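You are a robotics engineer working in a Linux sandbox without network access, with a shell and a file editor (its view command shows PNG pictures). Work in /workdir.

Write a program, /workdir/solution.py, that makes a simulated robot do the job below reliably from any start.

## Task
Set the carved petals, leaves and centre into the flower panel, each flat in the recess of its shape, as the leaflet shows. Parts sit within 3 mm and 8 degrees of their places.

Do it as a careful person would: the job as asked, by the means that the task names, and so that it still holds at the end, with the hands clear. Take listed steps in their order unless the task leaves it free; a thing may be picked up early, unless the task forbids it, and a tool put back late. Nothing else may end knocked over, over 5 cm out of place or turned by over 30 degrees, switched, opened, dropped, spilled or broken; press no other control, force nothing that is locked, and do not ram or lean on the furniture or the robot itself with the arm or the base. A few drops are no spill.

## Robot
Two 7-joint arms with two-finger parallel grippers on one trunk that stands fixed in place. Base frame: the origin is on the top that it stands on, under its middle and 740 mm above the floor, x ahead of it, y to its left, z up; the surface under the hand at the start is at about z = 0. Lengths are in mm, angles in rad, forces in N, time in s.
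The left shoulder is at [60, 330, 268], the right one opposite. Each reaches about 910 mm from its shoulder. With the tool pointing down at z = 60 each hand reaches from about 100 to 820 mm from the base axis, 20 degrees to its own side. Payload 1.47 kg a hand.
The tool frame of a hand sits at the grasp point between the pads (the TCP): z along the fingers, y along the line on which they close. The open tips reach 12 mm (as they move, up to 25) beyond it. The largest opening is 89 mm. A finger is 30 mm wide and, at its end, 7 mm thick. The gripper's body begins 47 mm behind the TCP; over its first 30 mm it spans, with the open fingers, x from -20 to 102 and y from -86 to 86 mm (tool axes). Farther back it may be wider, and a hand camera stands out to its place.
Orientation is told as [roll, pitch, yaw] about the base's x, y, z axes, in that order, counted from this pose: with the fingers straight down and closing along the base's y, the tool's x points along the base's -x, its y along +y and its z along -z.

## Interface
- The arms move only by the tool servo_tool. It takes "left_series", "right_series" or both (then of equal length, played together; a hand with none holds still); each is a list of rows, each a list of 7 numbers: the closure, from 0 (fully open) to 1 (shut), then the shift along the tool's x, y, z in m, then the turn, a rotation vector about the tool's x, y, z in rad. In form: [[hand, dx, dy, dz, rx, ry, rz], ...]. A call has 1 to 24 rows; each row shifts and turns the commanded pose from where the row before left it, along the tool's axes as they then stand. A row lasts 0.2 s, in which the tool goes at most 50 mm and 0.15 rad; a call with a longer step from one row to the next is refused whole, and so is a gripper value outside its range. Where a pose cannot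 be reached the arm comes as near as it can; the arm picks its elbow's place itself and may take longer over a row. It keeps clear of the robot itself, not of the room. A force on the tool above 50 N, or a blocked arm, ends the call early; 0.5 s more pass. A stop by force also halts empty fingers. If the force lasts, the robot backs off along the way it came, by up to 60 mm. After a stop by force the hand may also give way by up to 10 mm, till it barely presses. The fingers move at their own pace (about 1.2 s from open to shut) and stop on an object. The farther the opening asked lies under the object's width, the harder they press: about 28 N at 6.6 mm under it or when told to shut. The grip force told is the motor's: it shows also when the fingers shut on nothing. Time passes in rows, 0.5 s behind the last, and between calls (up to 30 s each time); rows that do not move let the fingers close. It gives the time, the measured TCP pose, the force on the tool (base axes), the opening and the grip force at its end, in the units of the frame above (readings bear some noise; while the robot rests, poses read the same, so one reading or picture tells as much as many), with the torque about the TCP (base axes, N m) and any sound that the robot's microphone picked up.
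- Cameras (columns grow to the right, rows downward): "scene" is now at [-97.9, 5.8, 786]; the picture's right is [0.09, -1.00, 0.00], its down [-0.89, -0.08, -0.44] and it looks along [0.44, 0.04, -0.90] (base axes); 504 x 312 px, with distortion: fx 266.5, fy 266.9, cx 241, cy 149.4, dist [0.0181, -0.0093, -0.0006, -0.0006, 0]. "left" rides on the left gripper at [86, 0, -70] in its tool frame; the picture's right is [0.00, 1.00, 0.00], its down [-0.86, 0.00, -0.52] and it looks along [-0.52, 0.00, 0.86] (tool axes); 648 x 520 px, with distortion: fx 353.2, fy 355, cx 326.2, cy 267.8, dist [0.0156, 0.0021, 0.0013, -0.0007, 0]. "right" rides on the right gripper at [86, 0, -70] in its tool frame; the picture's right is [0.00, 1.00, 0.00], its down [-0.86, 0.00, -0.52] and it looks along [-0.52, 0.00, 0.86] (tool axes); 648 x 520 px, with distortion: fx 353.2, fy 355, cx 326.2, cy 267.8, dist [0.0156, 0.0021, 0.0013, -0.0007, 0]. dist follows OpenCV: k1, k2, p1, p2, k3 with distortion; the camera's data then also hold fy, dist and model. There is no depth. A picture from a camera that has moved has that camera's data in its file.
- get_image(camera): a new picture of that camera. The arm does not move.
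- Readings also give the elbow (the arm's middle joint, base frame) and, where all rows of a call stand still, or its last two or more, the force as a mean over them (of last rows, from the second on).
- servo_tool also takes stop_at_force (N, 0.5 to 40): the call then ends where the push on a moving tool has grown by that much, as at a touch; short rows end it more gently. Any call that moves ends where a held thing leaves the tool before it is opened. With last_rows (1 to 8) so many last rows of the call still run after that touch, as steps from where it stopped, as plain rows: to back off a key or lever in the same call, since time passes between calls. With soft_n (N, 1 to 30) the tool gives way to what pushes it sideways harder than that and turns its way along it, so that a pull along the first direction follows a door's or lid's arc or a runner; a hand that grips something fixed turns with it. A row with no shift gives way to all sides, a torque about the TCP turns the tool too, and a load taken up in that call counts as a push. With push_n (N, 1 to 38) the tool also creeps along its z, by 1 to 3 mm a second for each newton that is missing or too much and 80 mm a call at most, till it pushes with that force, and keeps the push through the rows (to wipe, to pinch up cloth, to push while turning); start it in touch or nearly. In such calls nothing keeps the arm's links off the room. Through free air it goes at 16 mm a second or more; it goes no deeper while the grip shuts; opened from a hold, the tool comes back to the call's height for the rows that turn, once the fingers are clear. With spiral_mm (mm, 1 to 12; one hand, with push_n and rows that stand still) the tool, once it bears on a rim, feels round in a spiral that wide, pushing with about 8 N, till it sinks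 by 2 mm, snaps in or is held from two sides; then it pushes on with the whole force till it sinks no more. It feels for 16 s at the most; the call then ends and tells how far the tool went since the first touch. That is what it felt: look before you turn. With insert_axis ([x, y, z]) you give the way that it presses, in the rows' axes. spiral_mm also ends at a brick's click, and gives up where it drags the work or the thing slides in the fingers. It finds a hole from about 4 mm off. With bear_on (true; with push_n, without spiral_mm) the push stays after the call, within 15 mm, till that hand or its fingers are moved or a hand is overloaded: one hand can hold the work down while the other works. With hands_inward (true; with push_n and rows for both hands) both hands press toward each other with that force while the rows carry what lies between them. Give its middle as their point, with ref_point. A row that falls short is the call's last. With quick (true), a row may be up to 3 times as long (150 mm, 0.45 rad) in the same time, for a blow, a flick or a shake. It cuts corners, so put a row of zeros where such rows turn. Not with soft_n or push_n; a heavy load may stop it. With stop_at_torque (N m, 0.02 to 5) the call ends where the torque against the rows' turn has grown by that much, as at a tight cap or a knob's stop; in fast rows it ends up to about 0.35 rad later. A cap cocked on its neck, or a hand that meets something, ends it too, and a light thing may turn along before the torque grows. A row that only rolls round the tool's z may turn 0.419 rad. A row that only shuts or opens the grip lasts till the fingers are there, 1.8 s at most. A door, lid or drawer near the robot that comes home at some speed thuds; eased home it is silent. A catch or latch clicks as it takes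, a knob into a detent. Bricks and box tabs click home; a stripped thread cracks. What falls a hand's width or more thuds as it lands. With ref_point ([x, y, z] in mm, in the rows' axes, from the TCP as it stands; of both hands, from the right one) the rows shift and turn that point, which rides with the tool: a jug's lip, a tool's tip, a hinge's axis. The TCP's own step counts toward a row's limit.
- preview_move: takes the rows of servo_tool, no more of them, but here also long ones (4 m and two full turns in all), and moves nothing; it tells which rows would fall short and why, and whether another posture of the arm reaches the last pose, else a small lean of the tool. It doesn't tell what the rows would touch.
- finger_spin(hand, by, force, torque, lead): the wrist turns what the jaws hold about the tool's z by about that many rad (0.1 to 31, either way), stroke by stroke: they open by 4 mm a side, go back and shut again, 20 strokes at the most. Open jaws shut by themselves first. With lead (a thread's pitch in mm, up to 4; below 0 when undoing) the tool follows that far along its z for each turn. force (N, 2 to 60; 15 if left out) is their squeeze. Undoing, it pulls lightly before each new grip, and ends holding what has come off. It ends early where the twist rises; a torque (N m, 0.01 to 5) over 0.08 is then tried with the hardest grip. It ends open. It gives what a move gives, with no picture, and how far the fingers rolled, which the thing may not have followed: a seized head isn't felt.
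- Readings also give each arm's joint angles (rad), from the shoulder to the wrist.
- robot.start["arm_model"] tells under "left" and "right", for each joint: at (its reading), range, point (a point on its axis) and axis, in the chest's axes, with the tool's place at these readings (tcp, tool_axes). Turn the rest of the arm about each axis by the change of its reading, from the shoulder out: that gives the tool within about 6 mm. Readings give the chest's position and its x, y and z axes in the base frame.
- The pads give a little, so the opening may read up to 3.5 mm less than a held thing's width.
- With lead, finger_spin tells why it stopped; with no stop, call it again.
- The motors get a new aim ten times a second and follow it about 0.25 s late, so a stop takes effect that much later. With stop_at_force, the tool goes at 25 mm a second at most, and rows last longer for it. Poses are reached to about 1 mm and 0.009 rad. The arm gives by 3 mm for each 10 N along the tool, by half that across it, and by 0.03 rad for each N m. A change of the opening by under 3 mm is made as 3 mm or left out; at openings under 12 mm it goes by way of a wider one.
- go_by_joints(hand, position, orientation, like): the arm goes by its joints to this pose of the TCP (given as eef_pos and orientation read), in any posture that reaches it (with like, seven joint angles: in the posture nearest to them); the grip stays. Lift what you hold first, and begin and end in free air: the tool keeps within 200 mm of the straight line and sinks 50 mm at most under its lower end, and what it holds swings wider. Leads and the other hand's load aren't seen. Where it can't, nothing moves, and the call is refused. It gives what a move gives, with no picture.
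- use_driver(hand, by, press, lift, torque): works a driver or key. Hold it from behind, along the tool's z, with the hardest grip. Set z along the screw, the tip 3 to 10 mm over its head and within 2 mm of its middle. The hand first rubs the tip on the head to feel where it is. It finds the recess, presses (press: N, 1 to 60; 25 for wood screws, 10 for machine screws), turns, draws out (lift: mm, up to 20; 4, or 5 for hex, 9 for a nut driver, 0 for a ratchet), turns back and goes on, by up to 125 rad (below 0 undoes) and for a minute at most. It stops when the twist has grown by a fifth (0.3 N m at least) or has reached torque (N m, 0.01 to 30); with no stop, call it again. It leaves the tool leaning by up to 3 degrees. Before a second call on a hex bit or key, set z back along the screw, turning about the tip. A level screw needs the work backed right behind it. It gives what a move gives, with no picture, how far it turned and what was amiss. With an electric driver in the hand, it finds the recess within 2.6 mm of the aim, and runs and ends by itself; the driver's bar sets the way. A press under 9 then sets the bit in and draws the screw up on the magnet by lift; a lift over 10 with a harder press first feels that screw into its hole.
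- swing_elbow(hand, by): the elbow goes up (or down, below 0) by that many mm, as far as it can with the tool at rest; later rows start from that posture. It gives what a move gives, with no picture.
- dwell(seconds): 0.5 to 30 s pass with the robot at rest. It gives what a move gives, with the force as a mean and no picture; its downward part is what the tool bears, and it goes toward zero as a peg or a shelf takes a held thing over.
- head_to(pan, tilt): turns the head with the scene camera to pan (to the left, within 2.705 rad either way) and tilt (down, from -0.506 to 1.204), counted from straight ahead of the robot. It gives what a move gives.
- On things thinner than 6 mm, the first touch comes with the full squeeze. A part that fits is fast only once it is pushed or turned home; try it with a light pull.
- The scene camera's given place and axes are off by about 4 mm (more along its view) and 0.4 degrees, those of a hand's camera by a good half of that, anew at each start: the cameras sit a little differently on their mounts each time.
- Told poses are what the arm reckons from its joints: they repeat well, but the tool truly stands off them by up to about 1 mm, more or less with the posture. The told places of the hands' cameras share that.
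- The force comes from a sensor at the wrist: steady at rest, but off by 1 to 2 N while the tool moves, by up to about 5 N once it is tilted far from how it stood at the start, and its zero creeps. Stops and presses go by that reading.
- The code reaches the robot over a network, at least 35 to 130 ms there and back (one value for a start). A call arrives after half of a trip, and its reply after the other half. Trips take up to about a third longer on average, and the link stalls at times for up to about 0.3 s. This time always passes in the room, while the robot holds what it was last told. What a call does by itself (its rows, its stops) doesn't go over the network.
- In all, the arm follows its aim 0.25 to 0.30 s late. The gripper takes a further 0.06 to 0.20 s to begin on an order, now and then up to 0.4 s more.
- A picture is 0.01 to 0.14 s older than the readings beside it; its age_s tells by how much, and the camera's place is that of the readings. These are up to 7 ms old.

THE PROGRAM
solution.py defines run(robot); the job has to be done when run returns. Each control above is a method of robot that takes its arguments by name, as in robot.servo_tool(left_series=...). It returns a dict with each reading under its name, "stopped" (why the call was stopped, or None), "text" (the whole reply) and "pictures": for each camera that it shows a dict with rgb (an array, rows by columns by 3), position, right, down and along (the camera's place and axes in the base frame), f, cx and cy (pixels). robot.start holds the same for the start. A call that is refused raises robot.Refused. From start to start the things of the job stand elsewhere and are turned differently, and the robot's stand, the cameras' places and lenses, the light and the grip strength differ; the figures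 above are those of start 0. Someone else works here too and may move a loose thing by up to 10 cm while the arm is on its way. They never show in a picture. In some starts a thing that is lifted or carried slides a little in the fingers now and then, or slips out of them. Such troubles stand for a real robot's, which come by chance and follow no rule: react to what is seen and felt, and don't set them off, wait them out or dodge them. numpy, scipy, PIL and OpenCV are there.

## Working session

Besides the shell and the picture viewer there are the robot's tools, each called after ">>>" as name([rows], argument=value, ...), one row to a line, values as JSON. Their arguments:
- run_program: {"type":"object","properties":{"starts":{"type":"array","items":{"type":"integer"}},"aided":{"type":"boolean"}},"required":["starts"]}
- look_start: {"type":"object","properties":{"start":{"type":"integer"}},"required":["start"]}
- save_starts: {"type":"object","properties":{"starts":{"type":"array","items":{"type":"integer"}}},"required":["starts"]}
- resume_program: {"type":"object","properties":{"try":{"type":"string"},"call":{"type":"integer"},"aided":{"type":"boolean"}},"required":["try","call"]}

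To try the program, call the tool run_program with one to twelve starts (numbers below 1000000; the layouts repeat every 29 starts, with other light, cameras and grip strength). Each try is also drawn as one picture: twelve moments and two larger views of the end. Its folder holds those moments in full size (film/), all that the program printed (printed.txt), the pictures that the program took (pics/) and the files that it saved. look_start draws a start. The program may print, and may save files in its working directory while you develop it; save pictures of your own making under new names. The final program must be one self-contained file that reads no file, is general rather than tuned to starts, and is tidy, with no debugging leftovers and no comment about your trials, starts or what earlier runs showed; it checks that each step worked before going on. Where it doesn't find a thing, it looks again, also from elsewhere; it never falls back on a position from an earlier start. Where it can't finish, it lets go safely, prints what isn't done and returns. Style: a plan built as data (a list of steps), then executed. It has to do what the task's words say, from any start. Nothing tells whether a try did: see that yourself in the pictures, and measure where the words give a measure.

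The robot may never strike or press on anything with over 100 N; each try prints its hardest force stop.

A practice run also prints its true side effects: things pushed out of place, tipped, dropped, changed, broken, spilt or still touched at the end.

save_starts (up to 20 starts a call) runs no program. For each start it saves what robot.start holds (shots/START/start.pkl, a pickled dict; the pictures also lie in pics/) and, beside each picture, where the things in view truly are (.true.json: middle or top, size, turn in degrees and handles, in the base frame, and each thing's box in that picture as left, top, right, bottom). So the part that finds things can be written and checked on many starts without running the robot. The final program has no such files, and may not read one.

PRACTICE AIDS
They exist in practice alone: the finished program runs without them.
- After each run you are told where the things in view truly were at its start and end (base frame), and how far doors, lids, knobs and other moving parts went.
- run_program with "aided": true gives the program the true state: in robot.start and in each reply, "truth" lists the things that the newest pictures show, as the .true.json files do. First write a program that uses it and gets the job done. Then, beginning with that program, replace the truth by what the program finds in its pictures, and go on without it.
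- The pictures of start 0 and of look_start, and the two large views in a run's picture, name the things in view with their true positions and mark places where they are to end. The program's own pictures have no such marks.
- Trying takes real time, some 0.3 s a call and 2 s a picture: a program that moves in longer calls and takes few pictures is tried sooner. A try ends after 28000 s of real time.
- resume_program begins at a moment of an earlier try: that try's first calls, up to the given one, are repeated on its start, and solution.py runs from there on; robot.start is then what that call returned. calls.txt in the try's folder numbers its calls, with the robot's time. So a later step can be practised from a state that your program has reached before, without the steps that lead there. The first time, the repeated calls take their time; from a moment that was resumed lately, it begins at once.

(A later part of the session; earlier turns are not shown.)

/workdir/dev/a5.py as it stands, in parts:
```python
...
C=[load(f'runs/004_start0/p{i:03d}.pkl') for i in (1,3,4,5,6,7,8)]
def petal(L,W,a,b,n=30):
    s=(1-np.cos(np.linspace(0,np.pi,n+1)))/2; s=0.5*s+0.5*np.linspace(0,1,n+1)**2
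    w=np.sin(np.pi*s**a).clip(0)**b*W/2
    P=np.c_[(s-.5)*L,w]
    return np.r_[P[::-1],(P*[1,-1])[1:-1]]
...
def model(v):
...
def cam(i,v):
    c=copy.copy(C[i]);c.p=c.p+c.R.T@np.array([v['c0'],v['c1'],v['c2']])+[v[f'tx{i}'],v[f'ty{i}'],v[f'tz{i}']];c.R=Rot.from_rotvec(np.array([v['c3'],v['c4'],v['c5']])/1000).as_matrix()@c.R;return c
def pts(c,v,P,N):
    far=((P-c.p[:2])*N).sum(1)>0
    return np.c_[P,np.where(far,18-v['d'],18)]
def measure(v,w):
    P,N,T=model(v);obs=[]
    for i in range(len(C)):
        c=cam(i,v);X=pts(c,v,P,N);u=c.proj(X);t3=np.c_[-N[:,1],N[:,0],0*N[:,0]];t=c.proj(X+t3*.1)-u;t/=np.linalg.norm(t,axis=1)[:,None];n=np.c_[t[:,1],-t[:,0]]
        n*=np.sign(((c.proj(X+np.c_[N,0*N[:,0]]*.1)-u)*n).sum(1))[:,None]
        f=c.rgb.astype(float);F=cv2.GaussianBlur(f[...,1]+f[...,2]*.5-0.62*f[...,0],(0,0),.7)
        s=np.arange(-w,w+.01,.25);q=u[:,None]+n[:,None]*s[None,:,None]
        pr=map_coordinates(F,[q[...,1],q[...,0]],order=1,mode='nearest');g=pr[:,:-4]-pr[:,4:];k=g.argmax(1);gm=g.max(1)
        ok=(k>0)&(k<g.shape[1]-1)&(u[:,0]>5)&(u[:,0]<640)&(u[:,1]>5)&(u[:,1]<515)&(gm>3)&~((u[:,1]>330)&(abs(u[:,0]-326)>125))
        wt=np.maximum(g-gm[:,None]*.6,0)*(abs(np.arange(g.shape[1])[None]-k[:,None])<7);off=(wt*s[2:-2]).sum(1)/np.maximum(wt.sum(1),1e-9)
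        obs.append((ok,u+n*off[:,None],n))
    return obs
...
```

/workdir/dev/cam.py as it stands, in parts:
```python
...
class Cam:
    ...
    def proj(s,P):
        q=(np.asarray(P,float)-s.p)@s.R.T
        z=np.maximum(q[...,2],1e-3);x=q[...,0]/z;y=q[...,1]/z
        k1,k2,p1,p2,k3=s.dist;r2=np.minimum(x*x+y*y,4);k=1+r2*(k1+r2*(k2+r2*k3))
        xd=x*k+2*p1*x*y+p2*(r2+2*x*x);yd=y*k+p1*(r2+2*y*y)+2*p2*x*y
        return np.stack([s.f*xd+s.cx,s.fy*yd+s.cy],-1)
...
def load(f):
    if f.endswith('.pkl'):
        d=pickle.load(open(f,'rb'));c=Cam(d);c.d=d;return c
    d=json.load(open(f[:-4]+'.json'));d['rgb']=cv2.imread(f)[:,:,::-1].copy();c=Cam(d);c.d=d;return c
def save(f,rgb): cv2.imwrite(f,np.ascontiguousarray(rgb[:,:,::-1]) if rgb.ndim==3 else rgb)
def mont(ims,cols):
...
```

View /workdir/dev/o.png

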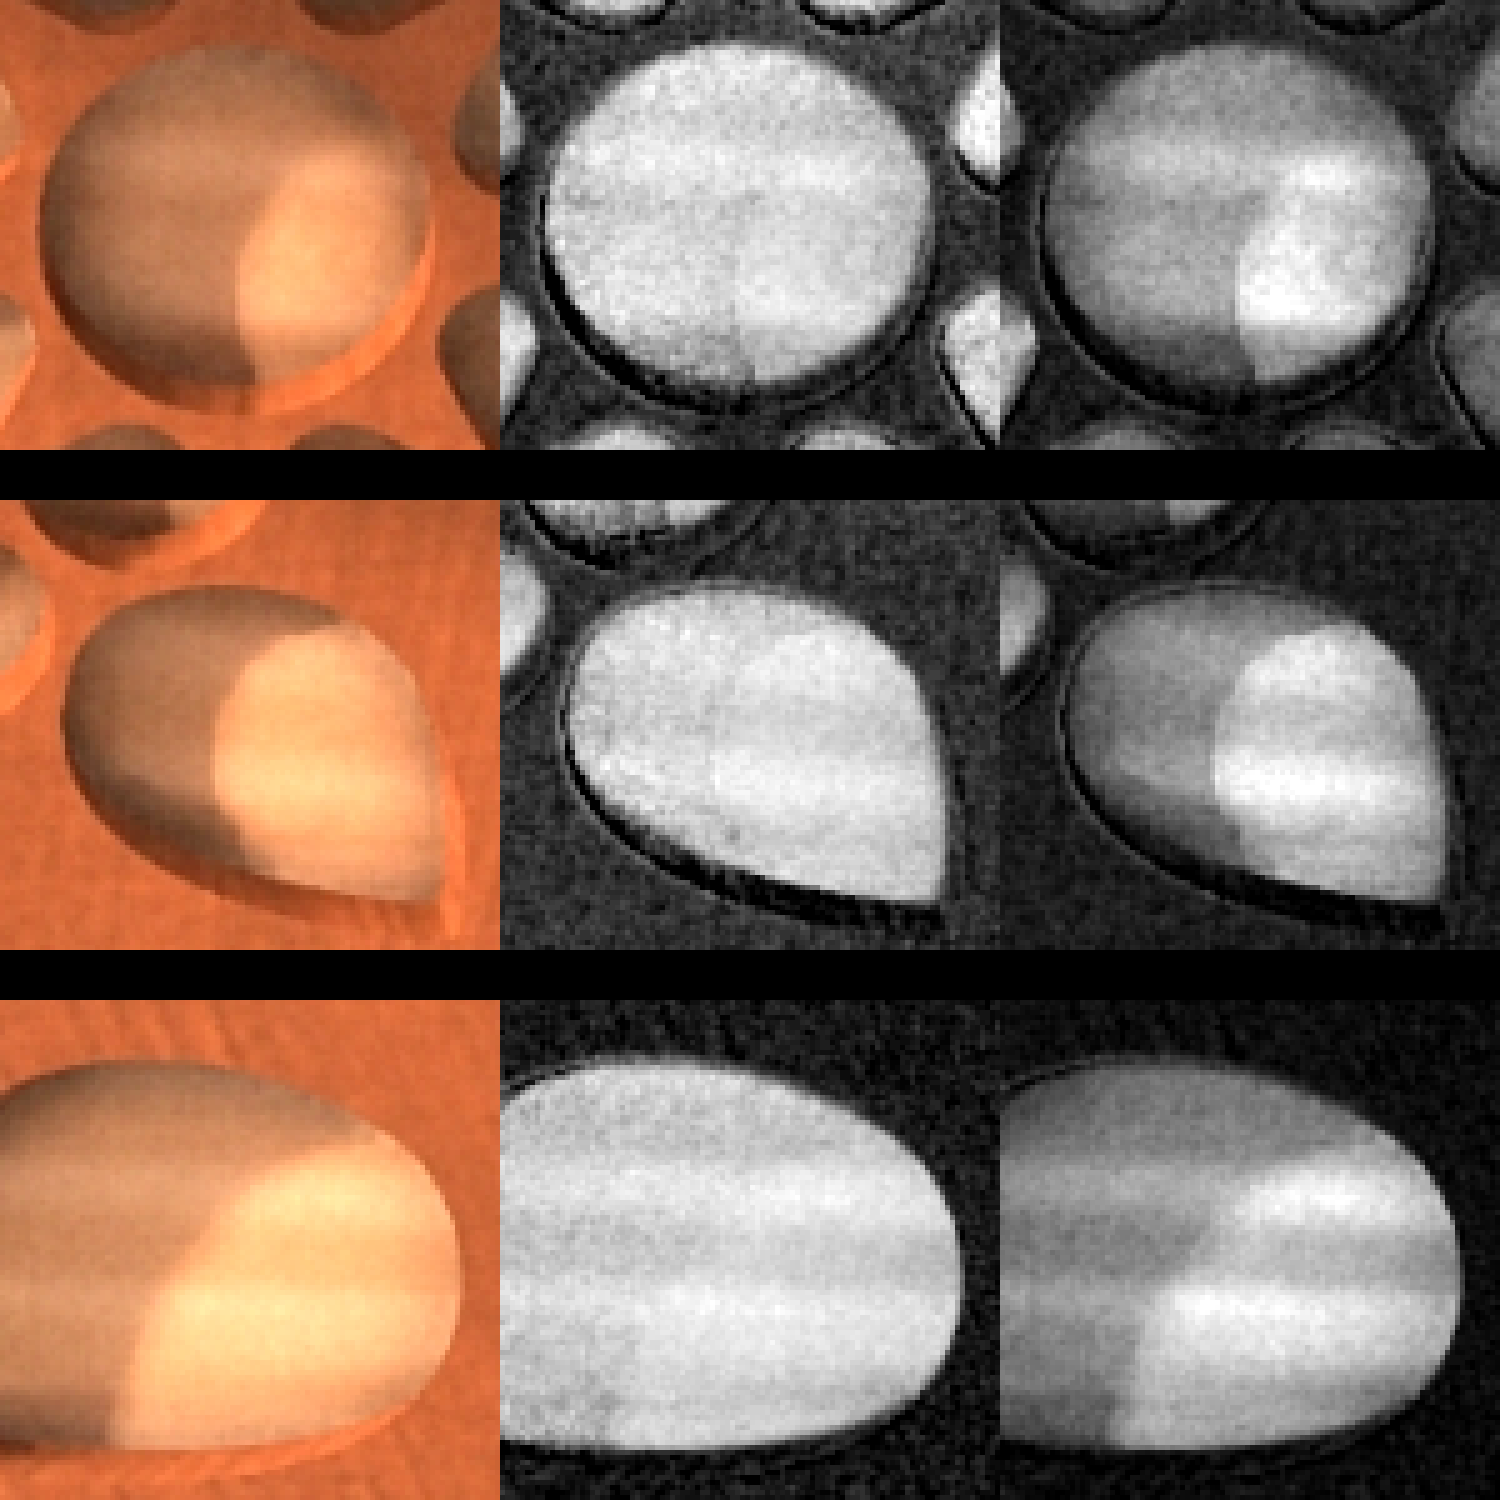

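```bash
cd /workdir; python3 - <<'E'
import re
s=open('dev/a5.py').read()
s=s.replace("F=cv2.GaussianBlur(f[...,1]+f[...,2]*.5-0.62*f[...,0],(0,0),.7)","F=chroma(c.rgb)*100")
s=s.replace("def petal(L","""def chroma(rgb):
    y=cv2.cvtColor(rgb.astype(np.float32),cv2.COLOR_RGB2YCrCb)
    Y=cv2.GaussianBlur(y[...,0],(0,0),1.2);cr=cv2.GaussianBlur(y[...,1]-.5,(0,0),.6);cb=cv2.GaussianBlur(y[...,2]-.5,(0,0),.6)
    return (-cr+.5*cb)/(Y+3)
def petal(L""")
s+='''
v=dict(zip(K,x));ims=[]
P,N,T=model(v)
for i in (2,3,4,6):
    c=cam(i,v);X=pts(c,v,P,N);u=c.proj(X);ok,m,n=obs[i];e=((u-m)*n).sum(1)
    im=cv2.resize(c.rgb,None,fx=2,fy=2,interpolation=cv2.INTER_CUBIC)
    for a,b,ee,o in zip(u,n,e,ok):
        if o: cv2.line(im,tuple(((a*2+.5)*16).astype(int)),tuple((((a-b*ee*5)*2+.5)*16).astype(int)),(0,255,255),1,cv2.LINE_AA,4)
    print(i,np.median(abs(e[ok])))
    ims.append(im[150:850,250:1050])
save('dev/o.png',mont(ims,2))
'''
open('dev/a5.py','w').write(s)
E
python3 dev/a5.py
```

```text
7 0.28051348143907934 5867
5 0.2539710757546079 6032
4 0.25545291713450413 6029
3 0.2558117945260744 6025
3 0.2548927931808906 6023
{'px': 273.235, 'py': 0.443, 'pa': 0.003, 'd': 4.958, 'D': 33.492, 'rL': 26.608, 'rW': 23.298, 'rr': 5.959, 'rR': 33.317, 'lL': 56.087, 'lW': 32.395, 'la': 0.586, 'lb': 0.921, 'lR': 70.93, 'sL': 42.372, 'sW': 32.192, 'sa': 0.582, 'sb': 0.919, 'sR': 63.926, 'fL': 68.929, 'fW': 36.49, 'fa': 0.612, 'fb': 0.971, 'fx': -11.704, 'fy': 133.64, 'fang': 1.983, 'c0': 0.77, 'c1': -3.004, 'c2': 1.828, 'c3': 7.083, 'c4': 0.898, 'c5': -0.271, 'tx0': -0.373, 'ty0': -0.176, 'tz0': 0.375, 'tx1': 0.085, 'ty1': 0.136, 'tz1': 0.104, 'tx2': -0.082, 'ty2': -0.167, 'tz2': 0.054, 'tx3': 0.03, 'ty3': 0.006, 'tz3': -0.403, 'tx4': -0.146, 'ty4': -0.089, 'tz4': -0.079, 'tx5': 0.259, 'ty5':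 0.407, 'tz5': -0.072, 'tx6': 0.081, 'ty6': 0.065, 'tz6': -0.103}
c 0.26 0.04 0.19 0.10 0.06 -0.08 -0.20 -0.03 -0.06 0.05 -0.03 -0.01 -0.17 0.02 0.05 -0.12 0.00 -0.10 0.14 0.15
r 0.08 -0.05 0.01 -0.00 0.04 0.07 0.00 -0.01 -0.01 0.02 -0.03 0.02 0.10 -0.04 -0.01 0.09 0.02 -0.02 -0.05 0.05
s 0.59 -0.11 -0.05 0.02 0.03 0.08 -0.01 -0.04 -0.08 -0.09 -0.04 -0.04 -0.03 0.07 0.02 0.02 -0.06 0.06 0.07 0.14 0.14 -0.00 0.00 -0.09 0.02 0.09 0.06 0.09 -0.10 -0.19
l 0.57 -0.11 -0.03 0.13 0.10 0.15 -0.02 -0.12 -0.04 0.05 0.08 0.08 -0.03 -0.04 0.05 0.06 -0.04 -0.03 0.10 0.10 0.01 -0.06 -0.08 -0.03 -0.02 -0.02 0.11 -0.08 -0.16 -0.33
f 0.94 -0.19 0.01 0.00 -0.04 0.09 0.05 0.09 0.01 -0.13 -0.15 -0.07 -0.01 -0.03 -0.07 0.01 -0.09 -0.00 0.02 0.19 0.07 -0.13 -0.10 -0.10 -0.10 0.21 0.12 0.06 -0.09 -0.05
2 0.2938838447980564
3 0.23569297289102353
4 0.2752719587619735
6 0.282843225770088/workdir/dev/a5.py:23: RuntimeWarning: invalid value encountered in arccos
  R=W/2;D=L-R-r;al=np.arccos((r-R)/D)
/workdir/dev/a5.py:19: RuntimeWarning: divide by zero encountered in power
  w=s**a*(1-s)**b; m=a/(a+b); w=w/(m**a*(1-m)**b)*W/2
/workdir/dev/a5.py:43: RuntimeWarning: invalid value encountered in matmul
  out.append(('f',(petal2(v['fL'],v['fW'],v['fa'],v['fb'])@R2(v['fang']).T+[v['fx'],v['fy']])@R2(k*np.pi).T,v['fang']+k*np.pi))
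```

View /workdir/dev/o.png

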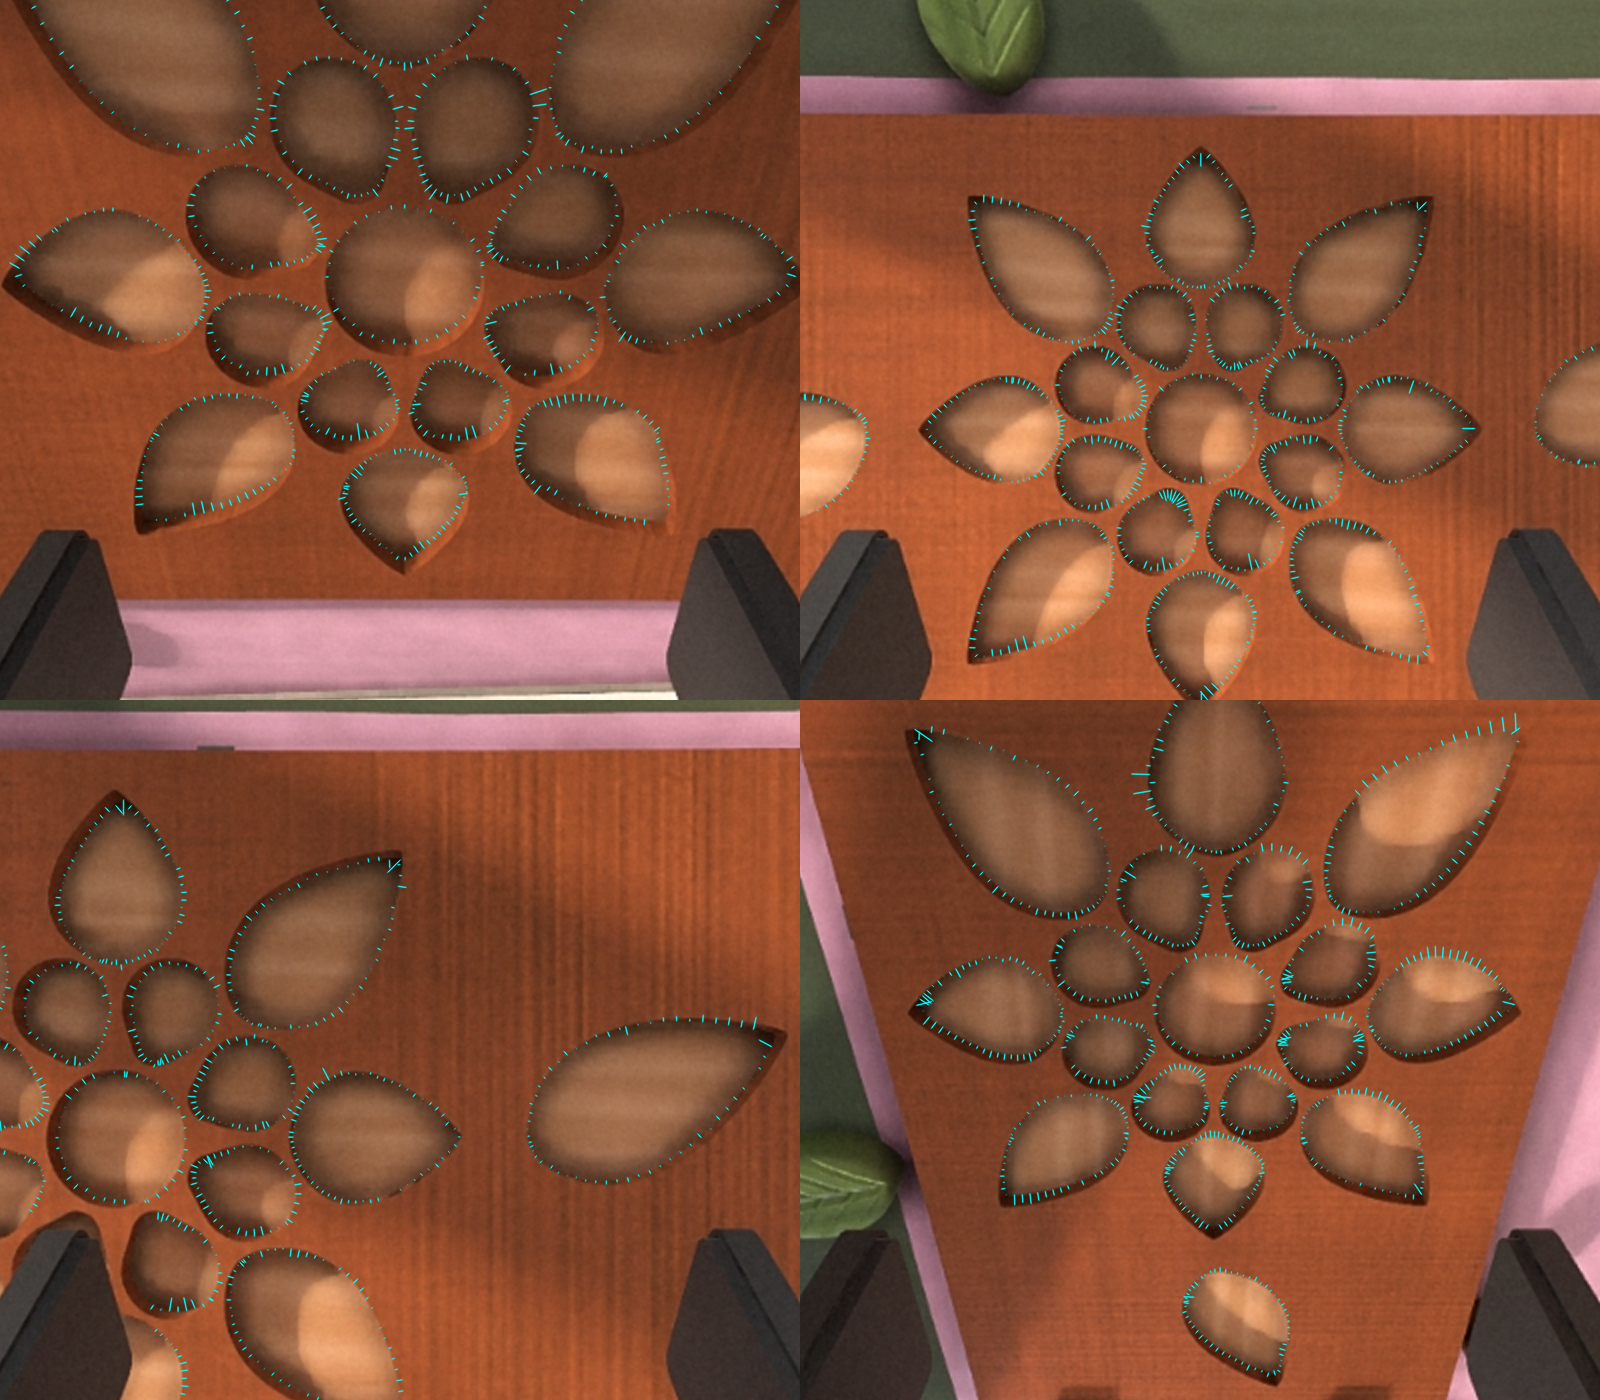

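```bash
cd /workdir
cat > dev/lib1.py <<'E'
import numpy as np, pickle, time
from scipy.spatial.transform import Rotation as Rot
np.set_printoptions(precision=2,suppress=True,linewidth=200)
R0=np.diag([-1.,1,-1])
def rot_of(rpy): return Rot.from_euler('xyz',rpy).as_matrix()@R0
def pose(r,h): return np.array(r[h+'_eef_pos'],float),rot_of(r[h+'_orientation'])
def rows_to(p,R,p1,R1,g,step=45,turn=0.14):
    rv=Rot.from_matrix(R.T@R1).as_rotvec()
    n=int(max(1,np.ceil(np.linalg.norm(p1-p)/step),np.ceil(np.linalg.norm(rv)/turn)))
    rows=[];d=(p1-p)/n;dR=Rot.from_rotvec(rv/n).as_matrix()
    for i in range(n):
        rows.append([g,*(R.T@d/1000),*(rv/n)]);R=R@dR
    return [[float(x) for x in r] for r in rows]
def ext(w): return np.interp(w,[0,18,26.7,36,44.8,62,88.8],[24.6,25.6,25.4,24.6,23.7,20.5,12.3])
class B:
    def __init__(s,robot):
        s.robot=robot;s.r=robot.start;s.g={'left':0,'right':0};s.n=0;s.c={h:pose(s.r,h) for h in s.g}
    def go(s,h,p1,rpy,w=None,step=45,hold=0,tag='',**k):
        if w is not None: s.g[h]=1-w/88.8
        p,R=s.c[h];p1=np.array(p1,float)
        R1=rot_of(rpy) if np.shape(rpy)==(3,) else rpy
        rows=rows_to(p,R,p1,R1,s.g[h],step)+[[s.g[h],0,0,0,0,0,0]]*hold
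        s.c[h]=(p1,R1)
        for i in range(0,len(rows),24):
            s.r=s.robot.servo_tool(**{h+'_series':rows[i:i+24]},**k)
            if s.r['stopped']:
                d=(p1-p)/np.linalg.norm(p1-p);s.c[h]=(p+d*((pose(s.r,h)[0]-p)@d),R1);break
        m,Rm=pose(s.r,h)
        print(tag,h[0],p1,'err',m-p1,Rot.from_matrix(Rm@R1.T).as_rotvec()*1000,'F',s.r[h+'_force'],'w',s.r[h+'_gripper_width'],s.r[h+'_grasp_force'],'t',s.r['clock'],(s.r['stopped'] or '')[:60])
        return s.r
    def grip(s,h,w):
        s.g[h]=1-w/88.8
        s.r=s.robot.servo_tool(**{h+'_series':[[s.g[h],0,0,0,0,0,0]]})
        print('grip',w,s.r[h+'_gripper_width'],s.r[h+'_grasp_force'],s.r[h+'_eef_pos'],s.r[h+'_force'],s.r['clock'])
    def pic(s,h,name=None):
        r=s.robot.get_image(camera=h)
        s.n+=1
        d=dict(r['pictures'][h]);d['reading']={k:v for k,v in s.r.items() if k!='pictures'};d['truth']=r.get('truth')
        pickle.dump(d,open(f'{name or "p%03d"%s.n}.pkl','wb'))
        return r
E
cat dev/lib1.py > solution.py; cat >> solution.py <<'E'
def run(robot):
    b=B(robot);h='right'
    b.go('left',[330,330,250],[0,0,0])
    yaw=np.radians(165-90)-np.pi
    z=9+ext(26)
    b.go(h,[291,-273,120],[0,0,yaw],w=45); b.pic(h)
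    b.go(h,[291,-273,z],[0,0,yaw]); b.pic(h)
    b.grip(h,15); b.pic(h)
    b.go(h,[291,-273,z+40],[0,0,yaw]); b.pic(h)
    a=np.radians(157.5)+.003; P=np.array([273.2,.4])+33.3*np.array([np.cos(a),np.sin(a)]); yaw=a-1.5*np.pi
    b.go(h,[*P,z+40],[0,0,yaw]); b.pic(h)
    b.go(h,[*P,z+21],[0,0,yaw]); b.pic(h)
    for k in range(3): b.go(h,[*P,z+21],[0,0,yaw],tag='still')
    for d in (.2,.4,.6,.8,1.0,.8,.6,.4,.2,0): b.go(h,[P[0]+d,P[1]+d,z+21],[0,0,yaw],tag='fine')
    for ax in (0,1):
      for d in (0,-2,-1.5,-1,-.5,.5,1,1.5,2):
        Q=P+d*np.eye(2)[ax]
        b.go(h,[*Q,z+21],[0,0,yaw],tag='hover')
        b.go(h,[*Q,z+11],[0,0,yaw],step=1,stop_at_force=3,tag='DOWN %d %.1f'%(ax,d)); b.pic(h)
        b.go(h,[*Q,z+21],[0,0,yaw],tag='up')
    b.go(h,[*P,z+21],[0,0,yaw],tag='hover')
    r=robot.servo_tool(right_series=[[b.g[h],0,0,0,0,0,0]]*2,push_n=6,spiral_mm=3); print(r['text'].split('\n')[-3:],r['stopped'],r['right_eef_pos'],r['clock']);b.r=r;b.c[h]=pose(r,h); b.pic(h)
    b.grip(h,32); b.pic(h)
    b.go(h,b.c[h][0]+[0,0,40],[0,0,yaw]); b.pic(h)
E
```

```text
(no output)
```

>>> run_program(starts=[0])

```text
start 0: the program ran to its end; ended at 96 s after 105 calls; force stops 0; side effects: none; picture: runs/006_start0/film.png
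truly, at the start (base frame, mm): round petal middle [505.0, -386.0, 10.0], turned 164.0 degrees; round petal middle [370.0, -375.0, 10.0], turned -71.0 degrees; round petal middle [291.0, -273.0, 10.0], turned 165.0 degrees; round petal middle [384.0, -146.0, 10.0], turned 59.0 degrees; round petal middle [273.0, -358.0, 10.0], turned 59.0 degrees; round petal middle [88.0, -183.0, 10.0], turned 59.0 degrees; round petal middle [460.0, -295.0, 10.0], turned -177.0 degrees; round petal middle [486.0, -249.0, 10.0], turned 176.0 degrees; long petal middle [77.0, 115.0, 8.0], turned -46.0 degrees; long petal middle [235.0, 447.0, 8.0], turned 2.0 degrees; long petal middle [357.0, 418.0, 8.0], turned -155.0 degrees; long petal middle [367.0, 314.0, 8.0], turned 177.0 degrees; short petal middle [503.0, 338.0, 8.0], turned 98.0 degrees; short petal middle [471.0, 472.0, 8.0], turned 92.0 degrees; short petal middle [163.0, 213.0, 8.0], turned 103.0 degrees; short petal middle [203.0, 294.0, 8.0], turned -126.0 degrees
truly, at the end (base frame, mm): round petal middle [370.0, -375.0, 10.0], turned -71.0 degrees; round petal middle [244.0, 12.0, 22.0], turned 158.0 degrees; round petal middle [384.0, -146.0, 10.0], turned 59.0 degrees; round petal middle [273.0, -358.0, 10.0], turned 59.0 degrees; round petal middle [88.0, -183.0, 10.0], turned 59.0 degrees; long petal middle [77.0, 115.0, 8.0], turned -46.0 degrees; long petal middle [235.0, 447.0, 8.0], turned 2.0 degrees; long petal middle [357.0, 418.0, 8.0], turned -155.0 degrees; long petal middle [367.0, 314.0, 8.0], turned 177.0 degrees; short petal middle [503.0, 338.0, 8.0], turned 98.0 degrees; short petal middle [471.0, 472.0, 8.0], turned 92.0 degrees; short petal middle [163.0, 213.0, 8.0], turned 103.0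 degrees; short petal middle [203.0, 294.0, 8.0], turned -126.0 degrees; carved leaf middle [134.0, -71.0, 8.0], turned -167.0 degrees; carved leaf middle [360.0, -263.0, 8.0], turned 129.0 degrees; flower panel leaflet middle [524.0, 64.0, 133.0], turned -87.0 degrees
1.14 -1.5 ] F [0.0, -0.6, 0.9] w 26.5 28.2 t 72.4 stopped in row 10 (right hand): the force on the tool change
up r [242.4   12.55  55.42] err [ 0.6  -0.05 -0.22] [ 4.62 -1.9  -1.5 ] F [0.1, -0.4, 0.4] w 26.5 28.3 t 73.3 
hover r [242.4   13.55  55.42] err [ 0.2  -0.05 -0.52] [ 2.77 -1.14 -1.5 ] F [-0.1, -0.2, 0.6] w 26.5 28.1 t 74.0 
DOWN 1 0.5 r [242.4   13.55  45.42] err [ 0.5  -0.35  6.48] [ 4.62 -1.9  -1.5 ] F [-0.1, 0.0, 0.4] w 26.5 27.9 t 75.7 stopped in row 5 (right hand): the force on the tool changed
up r [242.4   13.55  55.42] err [ 0.5  -0.45 -0.12] [ 4.62 -1.9  -1.5 ] F [-0.1, -0.6, -0.1] w 26.5 28.2 t 76.5 
hover r [242.4   14.05  55.42] err [ 0.3  -0.15 -0.12] [ 2.77 -1.14 -1.5 ] F [-0.2, -0.5, 0.2] w 26.5 27.7 t 77.3 
DOWN 1 1.0 r [242.4   14.05  45.42] err [ 0.5  -1.05  6.38] [ 2.77 -1.14 -1.5 ] F [-0.1, 0.0, 0.6] w 26.5 27.5 t 79.0 stopped in row 6 (right hand): the force on the tool changed
up r [242.4   14.05  55.42] err [ 0.5   0.05 -0.22] [ 4.62 -1.9  -1.5 ] F [-0.2, -0.5, 0.4] w 26.5 28.2 t 79.8 
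hover r [242.4   14.55  55.42] err [ 0.5  -0.75 -0.32] [ 4.62 -1.9  -1.5 ] F [-0.1, -0.5, 0.2] w 26.5 27.6 t 80.6 
DOWN 1 1.5 r [242.4   14.55  45.42] err [ 0.4  -0.55  6.88] [ 4.62 -1.9  -1.5 ] F [0.0, -0.6, 0.6] w 26.5 27.7 t 82.2 stopped in row 5 (right hand): the force on the tool changed
up r [242.4   14.55  55.42] err [ 0.5  -0.65 -0.12] [ 4.62 -1.9  -1.5 ] F [0.1, -0.1, 0.2] w 26.5 27.7 t 83.1 
hover r [242.4   15.05  55.42] err [ 0.6  -0.05  0.08] [ 2.77 -1.14 -1.5 ] F [0.1, -0.4, 0.1] w 26.5 28.0 t 83.9 
DOWN 1 2.0 r [242.4   15.05  45.42] err [ 0.6  -0.25  7.18] [ 4.62 -1.9  -1.5 ] F [0.6, -0.3, 0.7] w 26.5 28.0 t 85.5 stopped in row 5 (right hand): the force on the tool changed
up r [242.4   15.05  55.42] err [ 0.4  -0.65 -0.02] [ 4.62 -1.9  -1.5 ] F [0.2, -0.8, 0.6] w 26.5 28.2 t 86.3 
hover r [242.4   13.05  55.42] err [ 0.7  -0.65  0.08] [ 4.62 -1.9  -1.5 ] F [0.5, -0.5, 0.5] w 26.5 27.8 t 87.1 
['chest axes: [[1.0, 0.0, 0.0], [0.0, 1.0, 0.0], [0.0, 0.0, 1.0]]', 'head pan, tilt: [0.094, 1.117]', 'stopped in row 2 (right hand): it sank and bears again, or is held from two sides; the commanded pose is now the measured one'] stopped in row 2 (right hand): it sank and bears again, or is held from two sides; the commanded pose is now the measured one [243.4, 11.7, 46.7] 93.2
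grip 32 32.1 0.0 [243.4, 11.7, 46.6] [0.4, 0.1, 0.3] 94.7
 r [243.4  11.7  86.7] err [ 0.4 -0.2 -0.3] [ 1.09 -2.61 -1.51] F [0.2, -0.3, 0.5] w 32.1 0.1 t 95.6
```

```bash
cd /workdir; grep -vE "^(hover|up)" runs/006_start0/printed.txt | cut -c1-135; python3 - <<'E'
import sys; sys.path.insert(0,'dev')
from cam import *
ims=[load(f'runs/006_start0/p{i:03d}.pkl').rgb for i in (1,3,6,27)]
save('dev/o.png',mont(ims,2))
E
```

```text
 l [330. 330. 250.] err [0.7 0.  0.1] [0. 0. 0.] F [-0.1, -0.1, -0.2] w 88.8 0.1 t 2.6 
 r [ 291. -273.  120.] err [ 0.3 -0.1  0.3] [-2.97 -3.35 -0.4 ] F [0.5, -0.8, 0.4] w 45.2 0.0 t 6.0 
 r [ 291.   -273.     34.42] err [-0.5  -0.3   0.38] [-4.32  3.22  3.59] F [-0.1, -0.3, 0.7] w 45.2 0.1 t 7.0 
grip 15 26.5 27.3 [290.9, -273.3, 34.3] [0.2, -0.1, 0.8] 8.4
 r [ 291.   -273.     74.42] err [-0.6  -0.2   0.28] [-4.38 -0.9   3.6 ] F [-0.1, -0.1, 0.1] w 26.5 28.1 t 9.3 
 r [242.4   13.05  74.42] err [-0.3   0.25  0.28] [-1.09  2.61 -1.51] F [0.8, -0.1, 0.6] w 26.5 27.2 t 11.4 
 r [242.4   13.05  55.42] err [ 0.1  -0.15  0.18] [ 0.   0.  -3.5] F [0.2, -0.2, 0.5] w 26.5 27.6 t 12.3 
still r [242.4   13.05  55.42] err [ 0.   -0.55  0.18] [ 0.   0.  -1.5] F [0.0, -0.5, 0.5] w 26.5 27.3 t 13.1 
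still r [242.4   13.05  55.42] err [ 0.   -0.55  0.08] [ 0.   0.  -1.5] F [-0.2, -0.5, 0.5] w 26.5 27.6 t 13.9 
still r [242.4   13.05  55.42] err [ 0.   -0.55  0.08] [ 0.   0.  -1.5] F [0.0, -0.2, 0.4] w 26.5 28.0 t 14.7 
fine r [242.6   13.25  55.42] err [-0.2  -0.75  0.08] [ 0.   0.  -1.5] F [0.0, -0.1, 0.0] w 26.5 28.1 t 15.4 
fine r [242.8   13.45  55.42] err [ 0.4  -0.05 -0.22] [ 0.   0.  -1.5] F [0.1, -0.5, 0.6] w 26.5 27.9 t 16.2 
fine r [243.    13.65  55.42] err [ 0.1  -0.25 -0.12] [ 0.   0.  -1.5] F [0.3, -0.4, 0.3] w 26.5 28.0 t 17.0 
fine r [243.2   13.85  55.42] err [-0.1  -0.45 -0.12] [ 0.   0.  -1.5] F [0.1, -0.7, 0.3] w 26.5 27.9 t 17.8 
fine r [243.4   14.05  55.42] err [-0.3  -0.65 -0.12] [ 0.   0.  -1.5] F [0.6, -0.6, 0.4] w 26.5 27.4 t 18.6 
fine r [243.2   13.85  55.42] err [-0.1  -0.45 -0.12] [ 0.   0.  -1.5] F [0.3, 0.0, 0.1] w 26.5 27.8 t 19.4 
fine r [243.    13.65  55.42] err [ 0.1  -0.25 -0.12] [ 0.   0.  -1.5] F [0.3, -0.3, 0.5] w 26.5 28.1 t 20.1 
fine r [242.8   13.45  55.42] err [ 0.3  -0.05 -0.12] [ 0.   0.  -1.5] F [0.5, -0.4, 0.2] w 26.5 27.4 t 20.9 
fine r [242.6   13.25  55.42] err [-0.2   0.15 -0.12] [ 0.   0.  -1.5] F [0.0, -0.5, 0.1] w 26.5 28.1 t 21.7 
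fine r [242.4   13.05  55.42] err [ 0.1  -0.95  0.08] [ 0.   0.  -1.5] F [0.1, -0.7, 0.5] w 26.5 27.5 t 22.5 
DOWN 0 0.0 r [242.4   13.05  45.42] err [ 0.6  -0.45  5.68] [ 0.   0.  -1.5] F [0.3, -0.6, 0.3] w 26.5 27.8 t 25.3 stopped in row 7 (ri
DOWN 0 -2.0 r [240.4   13.05  45.42] err [ 0.4  -0.25  6.98] [ 0.   0.  -1.5] F [-0.3, -0.3, 1.0] w 26.5 28.0 t 28.5 stopped in row 5 (
DOWN 0 -1.5 r [240.9   13.05  45.42] err [ 0.1  -0.15  7.18] [ 0.   0.  -1.5] F [-0.3, -0.1, 0.7] w 26.5 27.6 t 31.6 stopped in row 5 (
DOWN 0 -1.0 r [241.4   13.05  45.42] err [ 0.4  -0.25  6.98] [ 0.   0.  -1.5] F [-0.1, -0.3, 0.9] w 26.5 27.5 t 34.9 stopped in row 5 (
DOWN 0 -0.5 r [241.9   13.05  45.42] err [ 0.9  -0.75  6.18] [ 0.   0.  -1.5] F [1.3, 0.2, -0.4] w 26.5 28.5 t 38.4 stopped in row 7 (r
DOWN 0 0.5 r [242.9   13.05  45.42] err [ 0.2  -0.25  1.18] [ 0.   0.  -1.5] F [-0.1, 0.0, 1.1] w 26.5 27.9 t 42.8 stopped in row 10 (r
DOWN 0 1.0 r [243.4   13.05  45.42] err [-0.1  -0.05  1.18] [ 0.   0.  -1.5] F [0.6, -0.1, 1.3] w 26.5 27.5 t 47.1 stopped in row 10 (r
DOWN 0 1.5 r [243.9   13.05  45.42] err [ 0.3  -0.25  6.28] [ 0.   0.  -1.5] F [-0.3, -0.6, 0.4] w 26.5 27.9 t 50.3 stopped in row 5 (r
DOWN 0 2.0 r [244.4   13.05  45.42] err [ 0.   -0.55  6.68] [ 0.   0.  -1.5] F [-0.4, -0.3, 0.8] w 26.5 28.1 t 53.6 stopped in row 6 (r
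DOWN 1 0.0 r [242.4   13.05  45.42] err [ 0.4  -0.55  6.28] [ 0.   0.  -1.5] F [0.9, 0.1, -0.1] w 26.5 27.3 t 57.2 stopped in row 6 (ri
DOWN 1 -2.0 r [242.4   11.05  45.42] err [ 0.   -0.55  7.08] [ 0.   0.  -1.5] F [0.0, 0.1, 0.7] w 26.5 27.8 t 60.4 stopped in row 5 (ri
DOWN 1 -1.5 r [242.4   11.55  45.42] err [0.6  0.35 2.58] [ 4.62 -1.9  -1.5 ] F [0.8, 1.4, -0.1] w 26.5 27.4 t 64.6 stopped in row 10 (
DOWN 1 -1.0 r [242.4   12.05  45.42] err [ 0.8  -0.45  6.58] [ 4.62 -1.9  -1.5 ] F [0.1, 0.8, 1.0] w 26.5 27.5 t 68.0 stopped in row 6 
DOWN 1 -0.5 r [242.4   12.55  45.42] err [0.5  0.05 1.18] [ 2.77 -1.14 -1.5 ] F [0.0, -0.6, 0.9] w 26.5 28.2 t 72.4 stopped in row 10 (
DOWN 1 0.5 r [242.4   13.55  45.42] err [ 0.5  -0.35  6.48] [ 4.62 -1.9  -1.5 ] F [-0.1, 0.0, 0.4] w 26.5 27.9 t 75.7 stopped in row 5 
DOWN 1 1.0 r [242.4   14.05  45.42] err [ 0.5  -1.05  6.38] [ 2.77 -1.14 -1.5 ] F [-0.1, 0.0, 0.6] w 26.5 27.5 t 79.0 stopped in row 6 
DOWN 1 1.5 r [242.4   14.55  45.42] err [ 0.4  -0.55  6.88] [ 4.62 -1.9  -1.5 ] F [0.0, -0.6, 0.6] w 26.5 27.7 t 82.2 stopped in row 5 
DOWN 1 2.0 r [242.4   15.05  45.42] err [ 0.6  -0.25  7.18] [ 4.62 -1.9  -1.5 ] F [0.6, -0.3, 0.7] w 26.5 28.0 t 85.5 stopped in row 5 
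['chest axes: [[1.0, 0.0, 0.0], [0.0, 1.0, 0.0], [0.0, 0.0, 1.0]]', 'head pan, tilt: [0.094, 1.117]', 'stopped in row 2 (right hand): i
grip 32 32.1 0.0 [243.4, 11.7, 46.6] [0.4, 0.1, 0.3] 94.7
 r [243.4  11.7  86.7] err [ 0.4 -0.2 -0.3] [ 1.09 -2.61 -1.51] F [0.2, -0.3, 0.5] w 32.1 0.1 t 95.6 
```

View /workdir/dev/o.png

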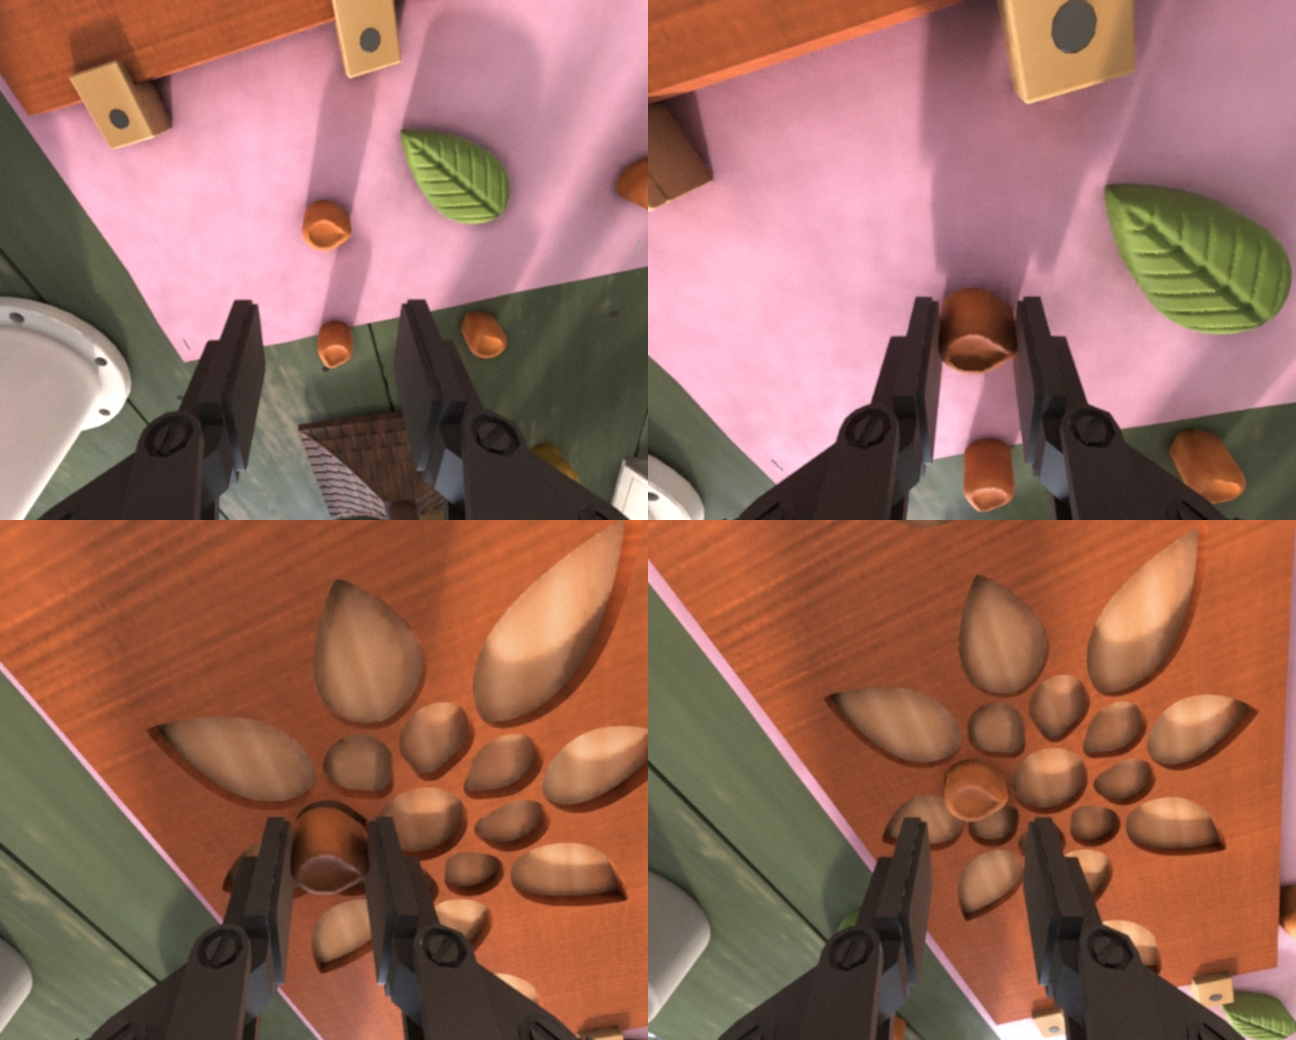

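```bash
cd /workdir
cat dev/lib1.py > solution.py; cat >> solution.py <<'E'
def run(robot):
    b=B(robot)
    for h in ('left','right'):
        p=b.c[h][0]; b.go(h,[p[0],p[1],max(p[2],330)],[0,0,0])
    for h,s in (('left',1),('right',-1)):
        b.go(h,[450,s*400,330],[0,0,0]); b.pic(h)
    for h,s in (('left',1),('right',-1)):
        b.go(h,[350,s*450,320],[0,.545,0]); b.pic(h)
        b.go(h,[340,s*100,320],[0,.545,0]); b.pic(h)
        b.go(h,[400,s*60,330],[0,0,0]); b.pic(h)
        b.go(h,[330,s*480,330],[0,0,0])
E
cp solution.py dev/survey_exp.py
```

```text
(no output)
```

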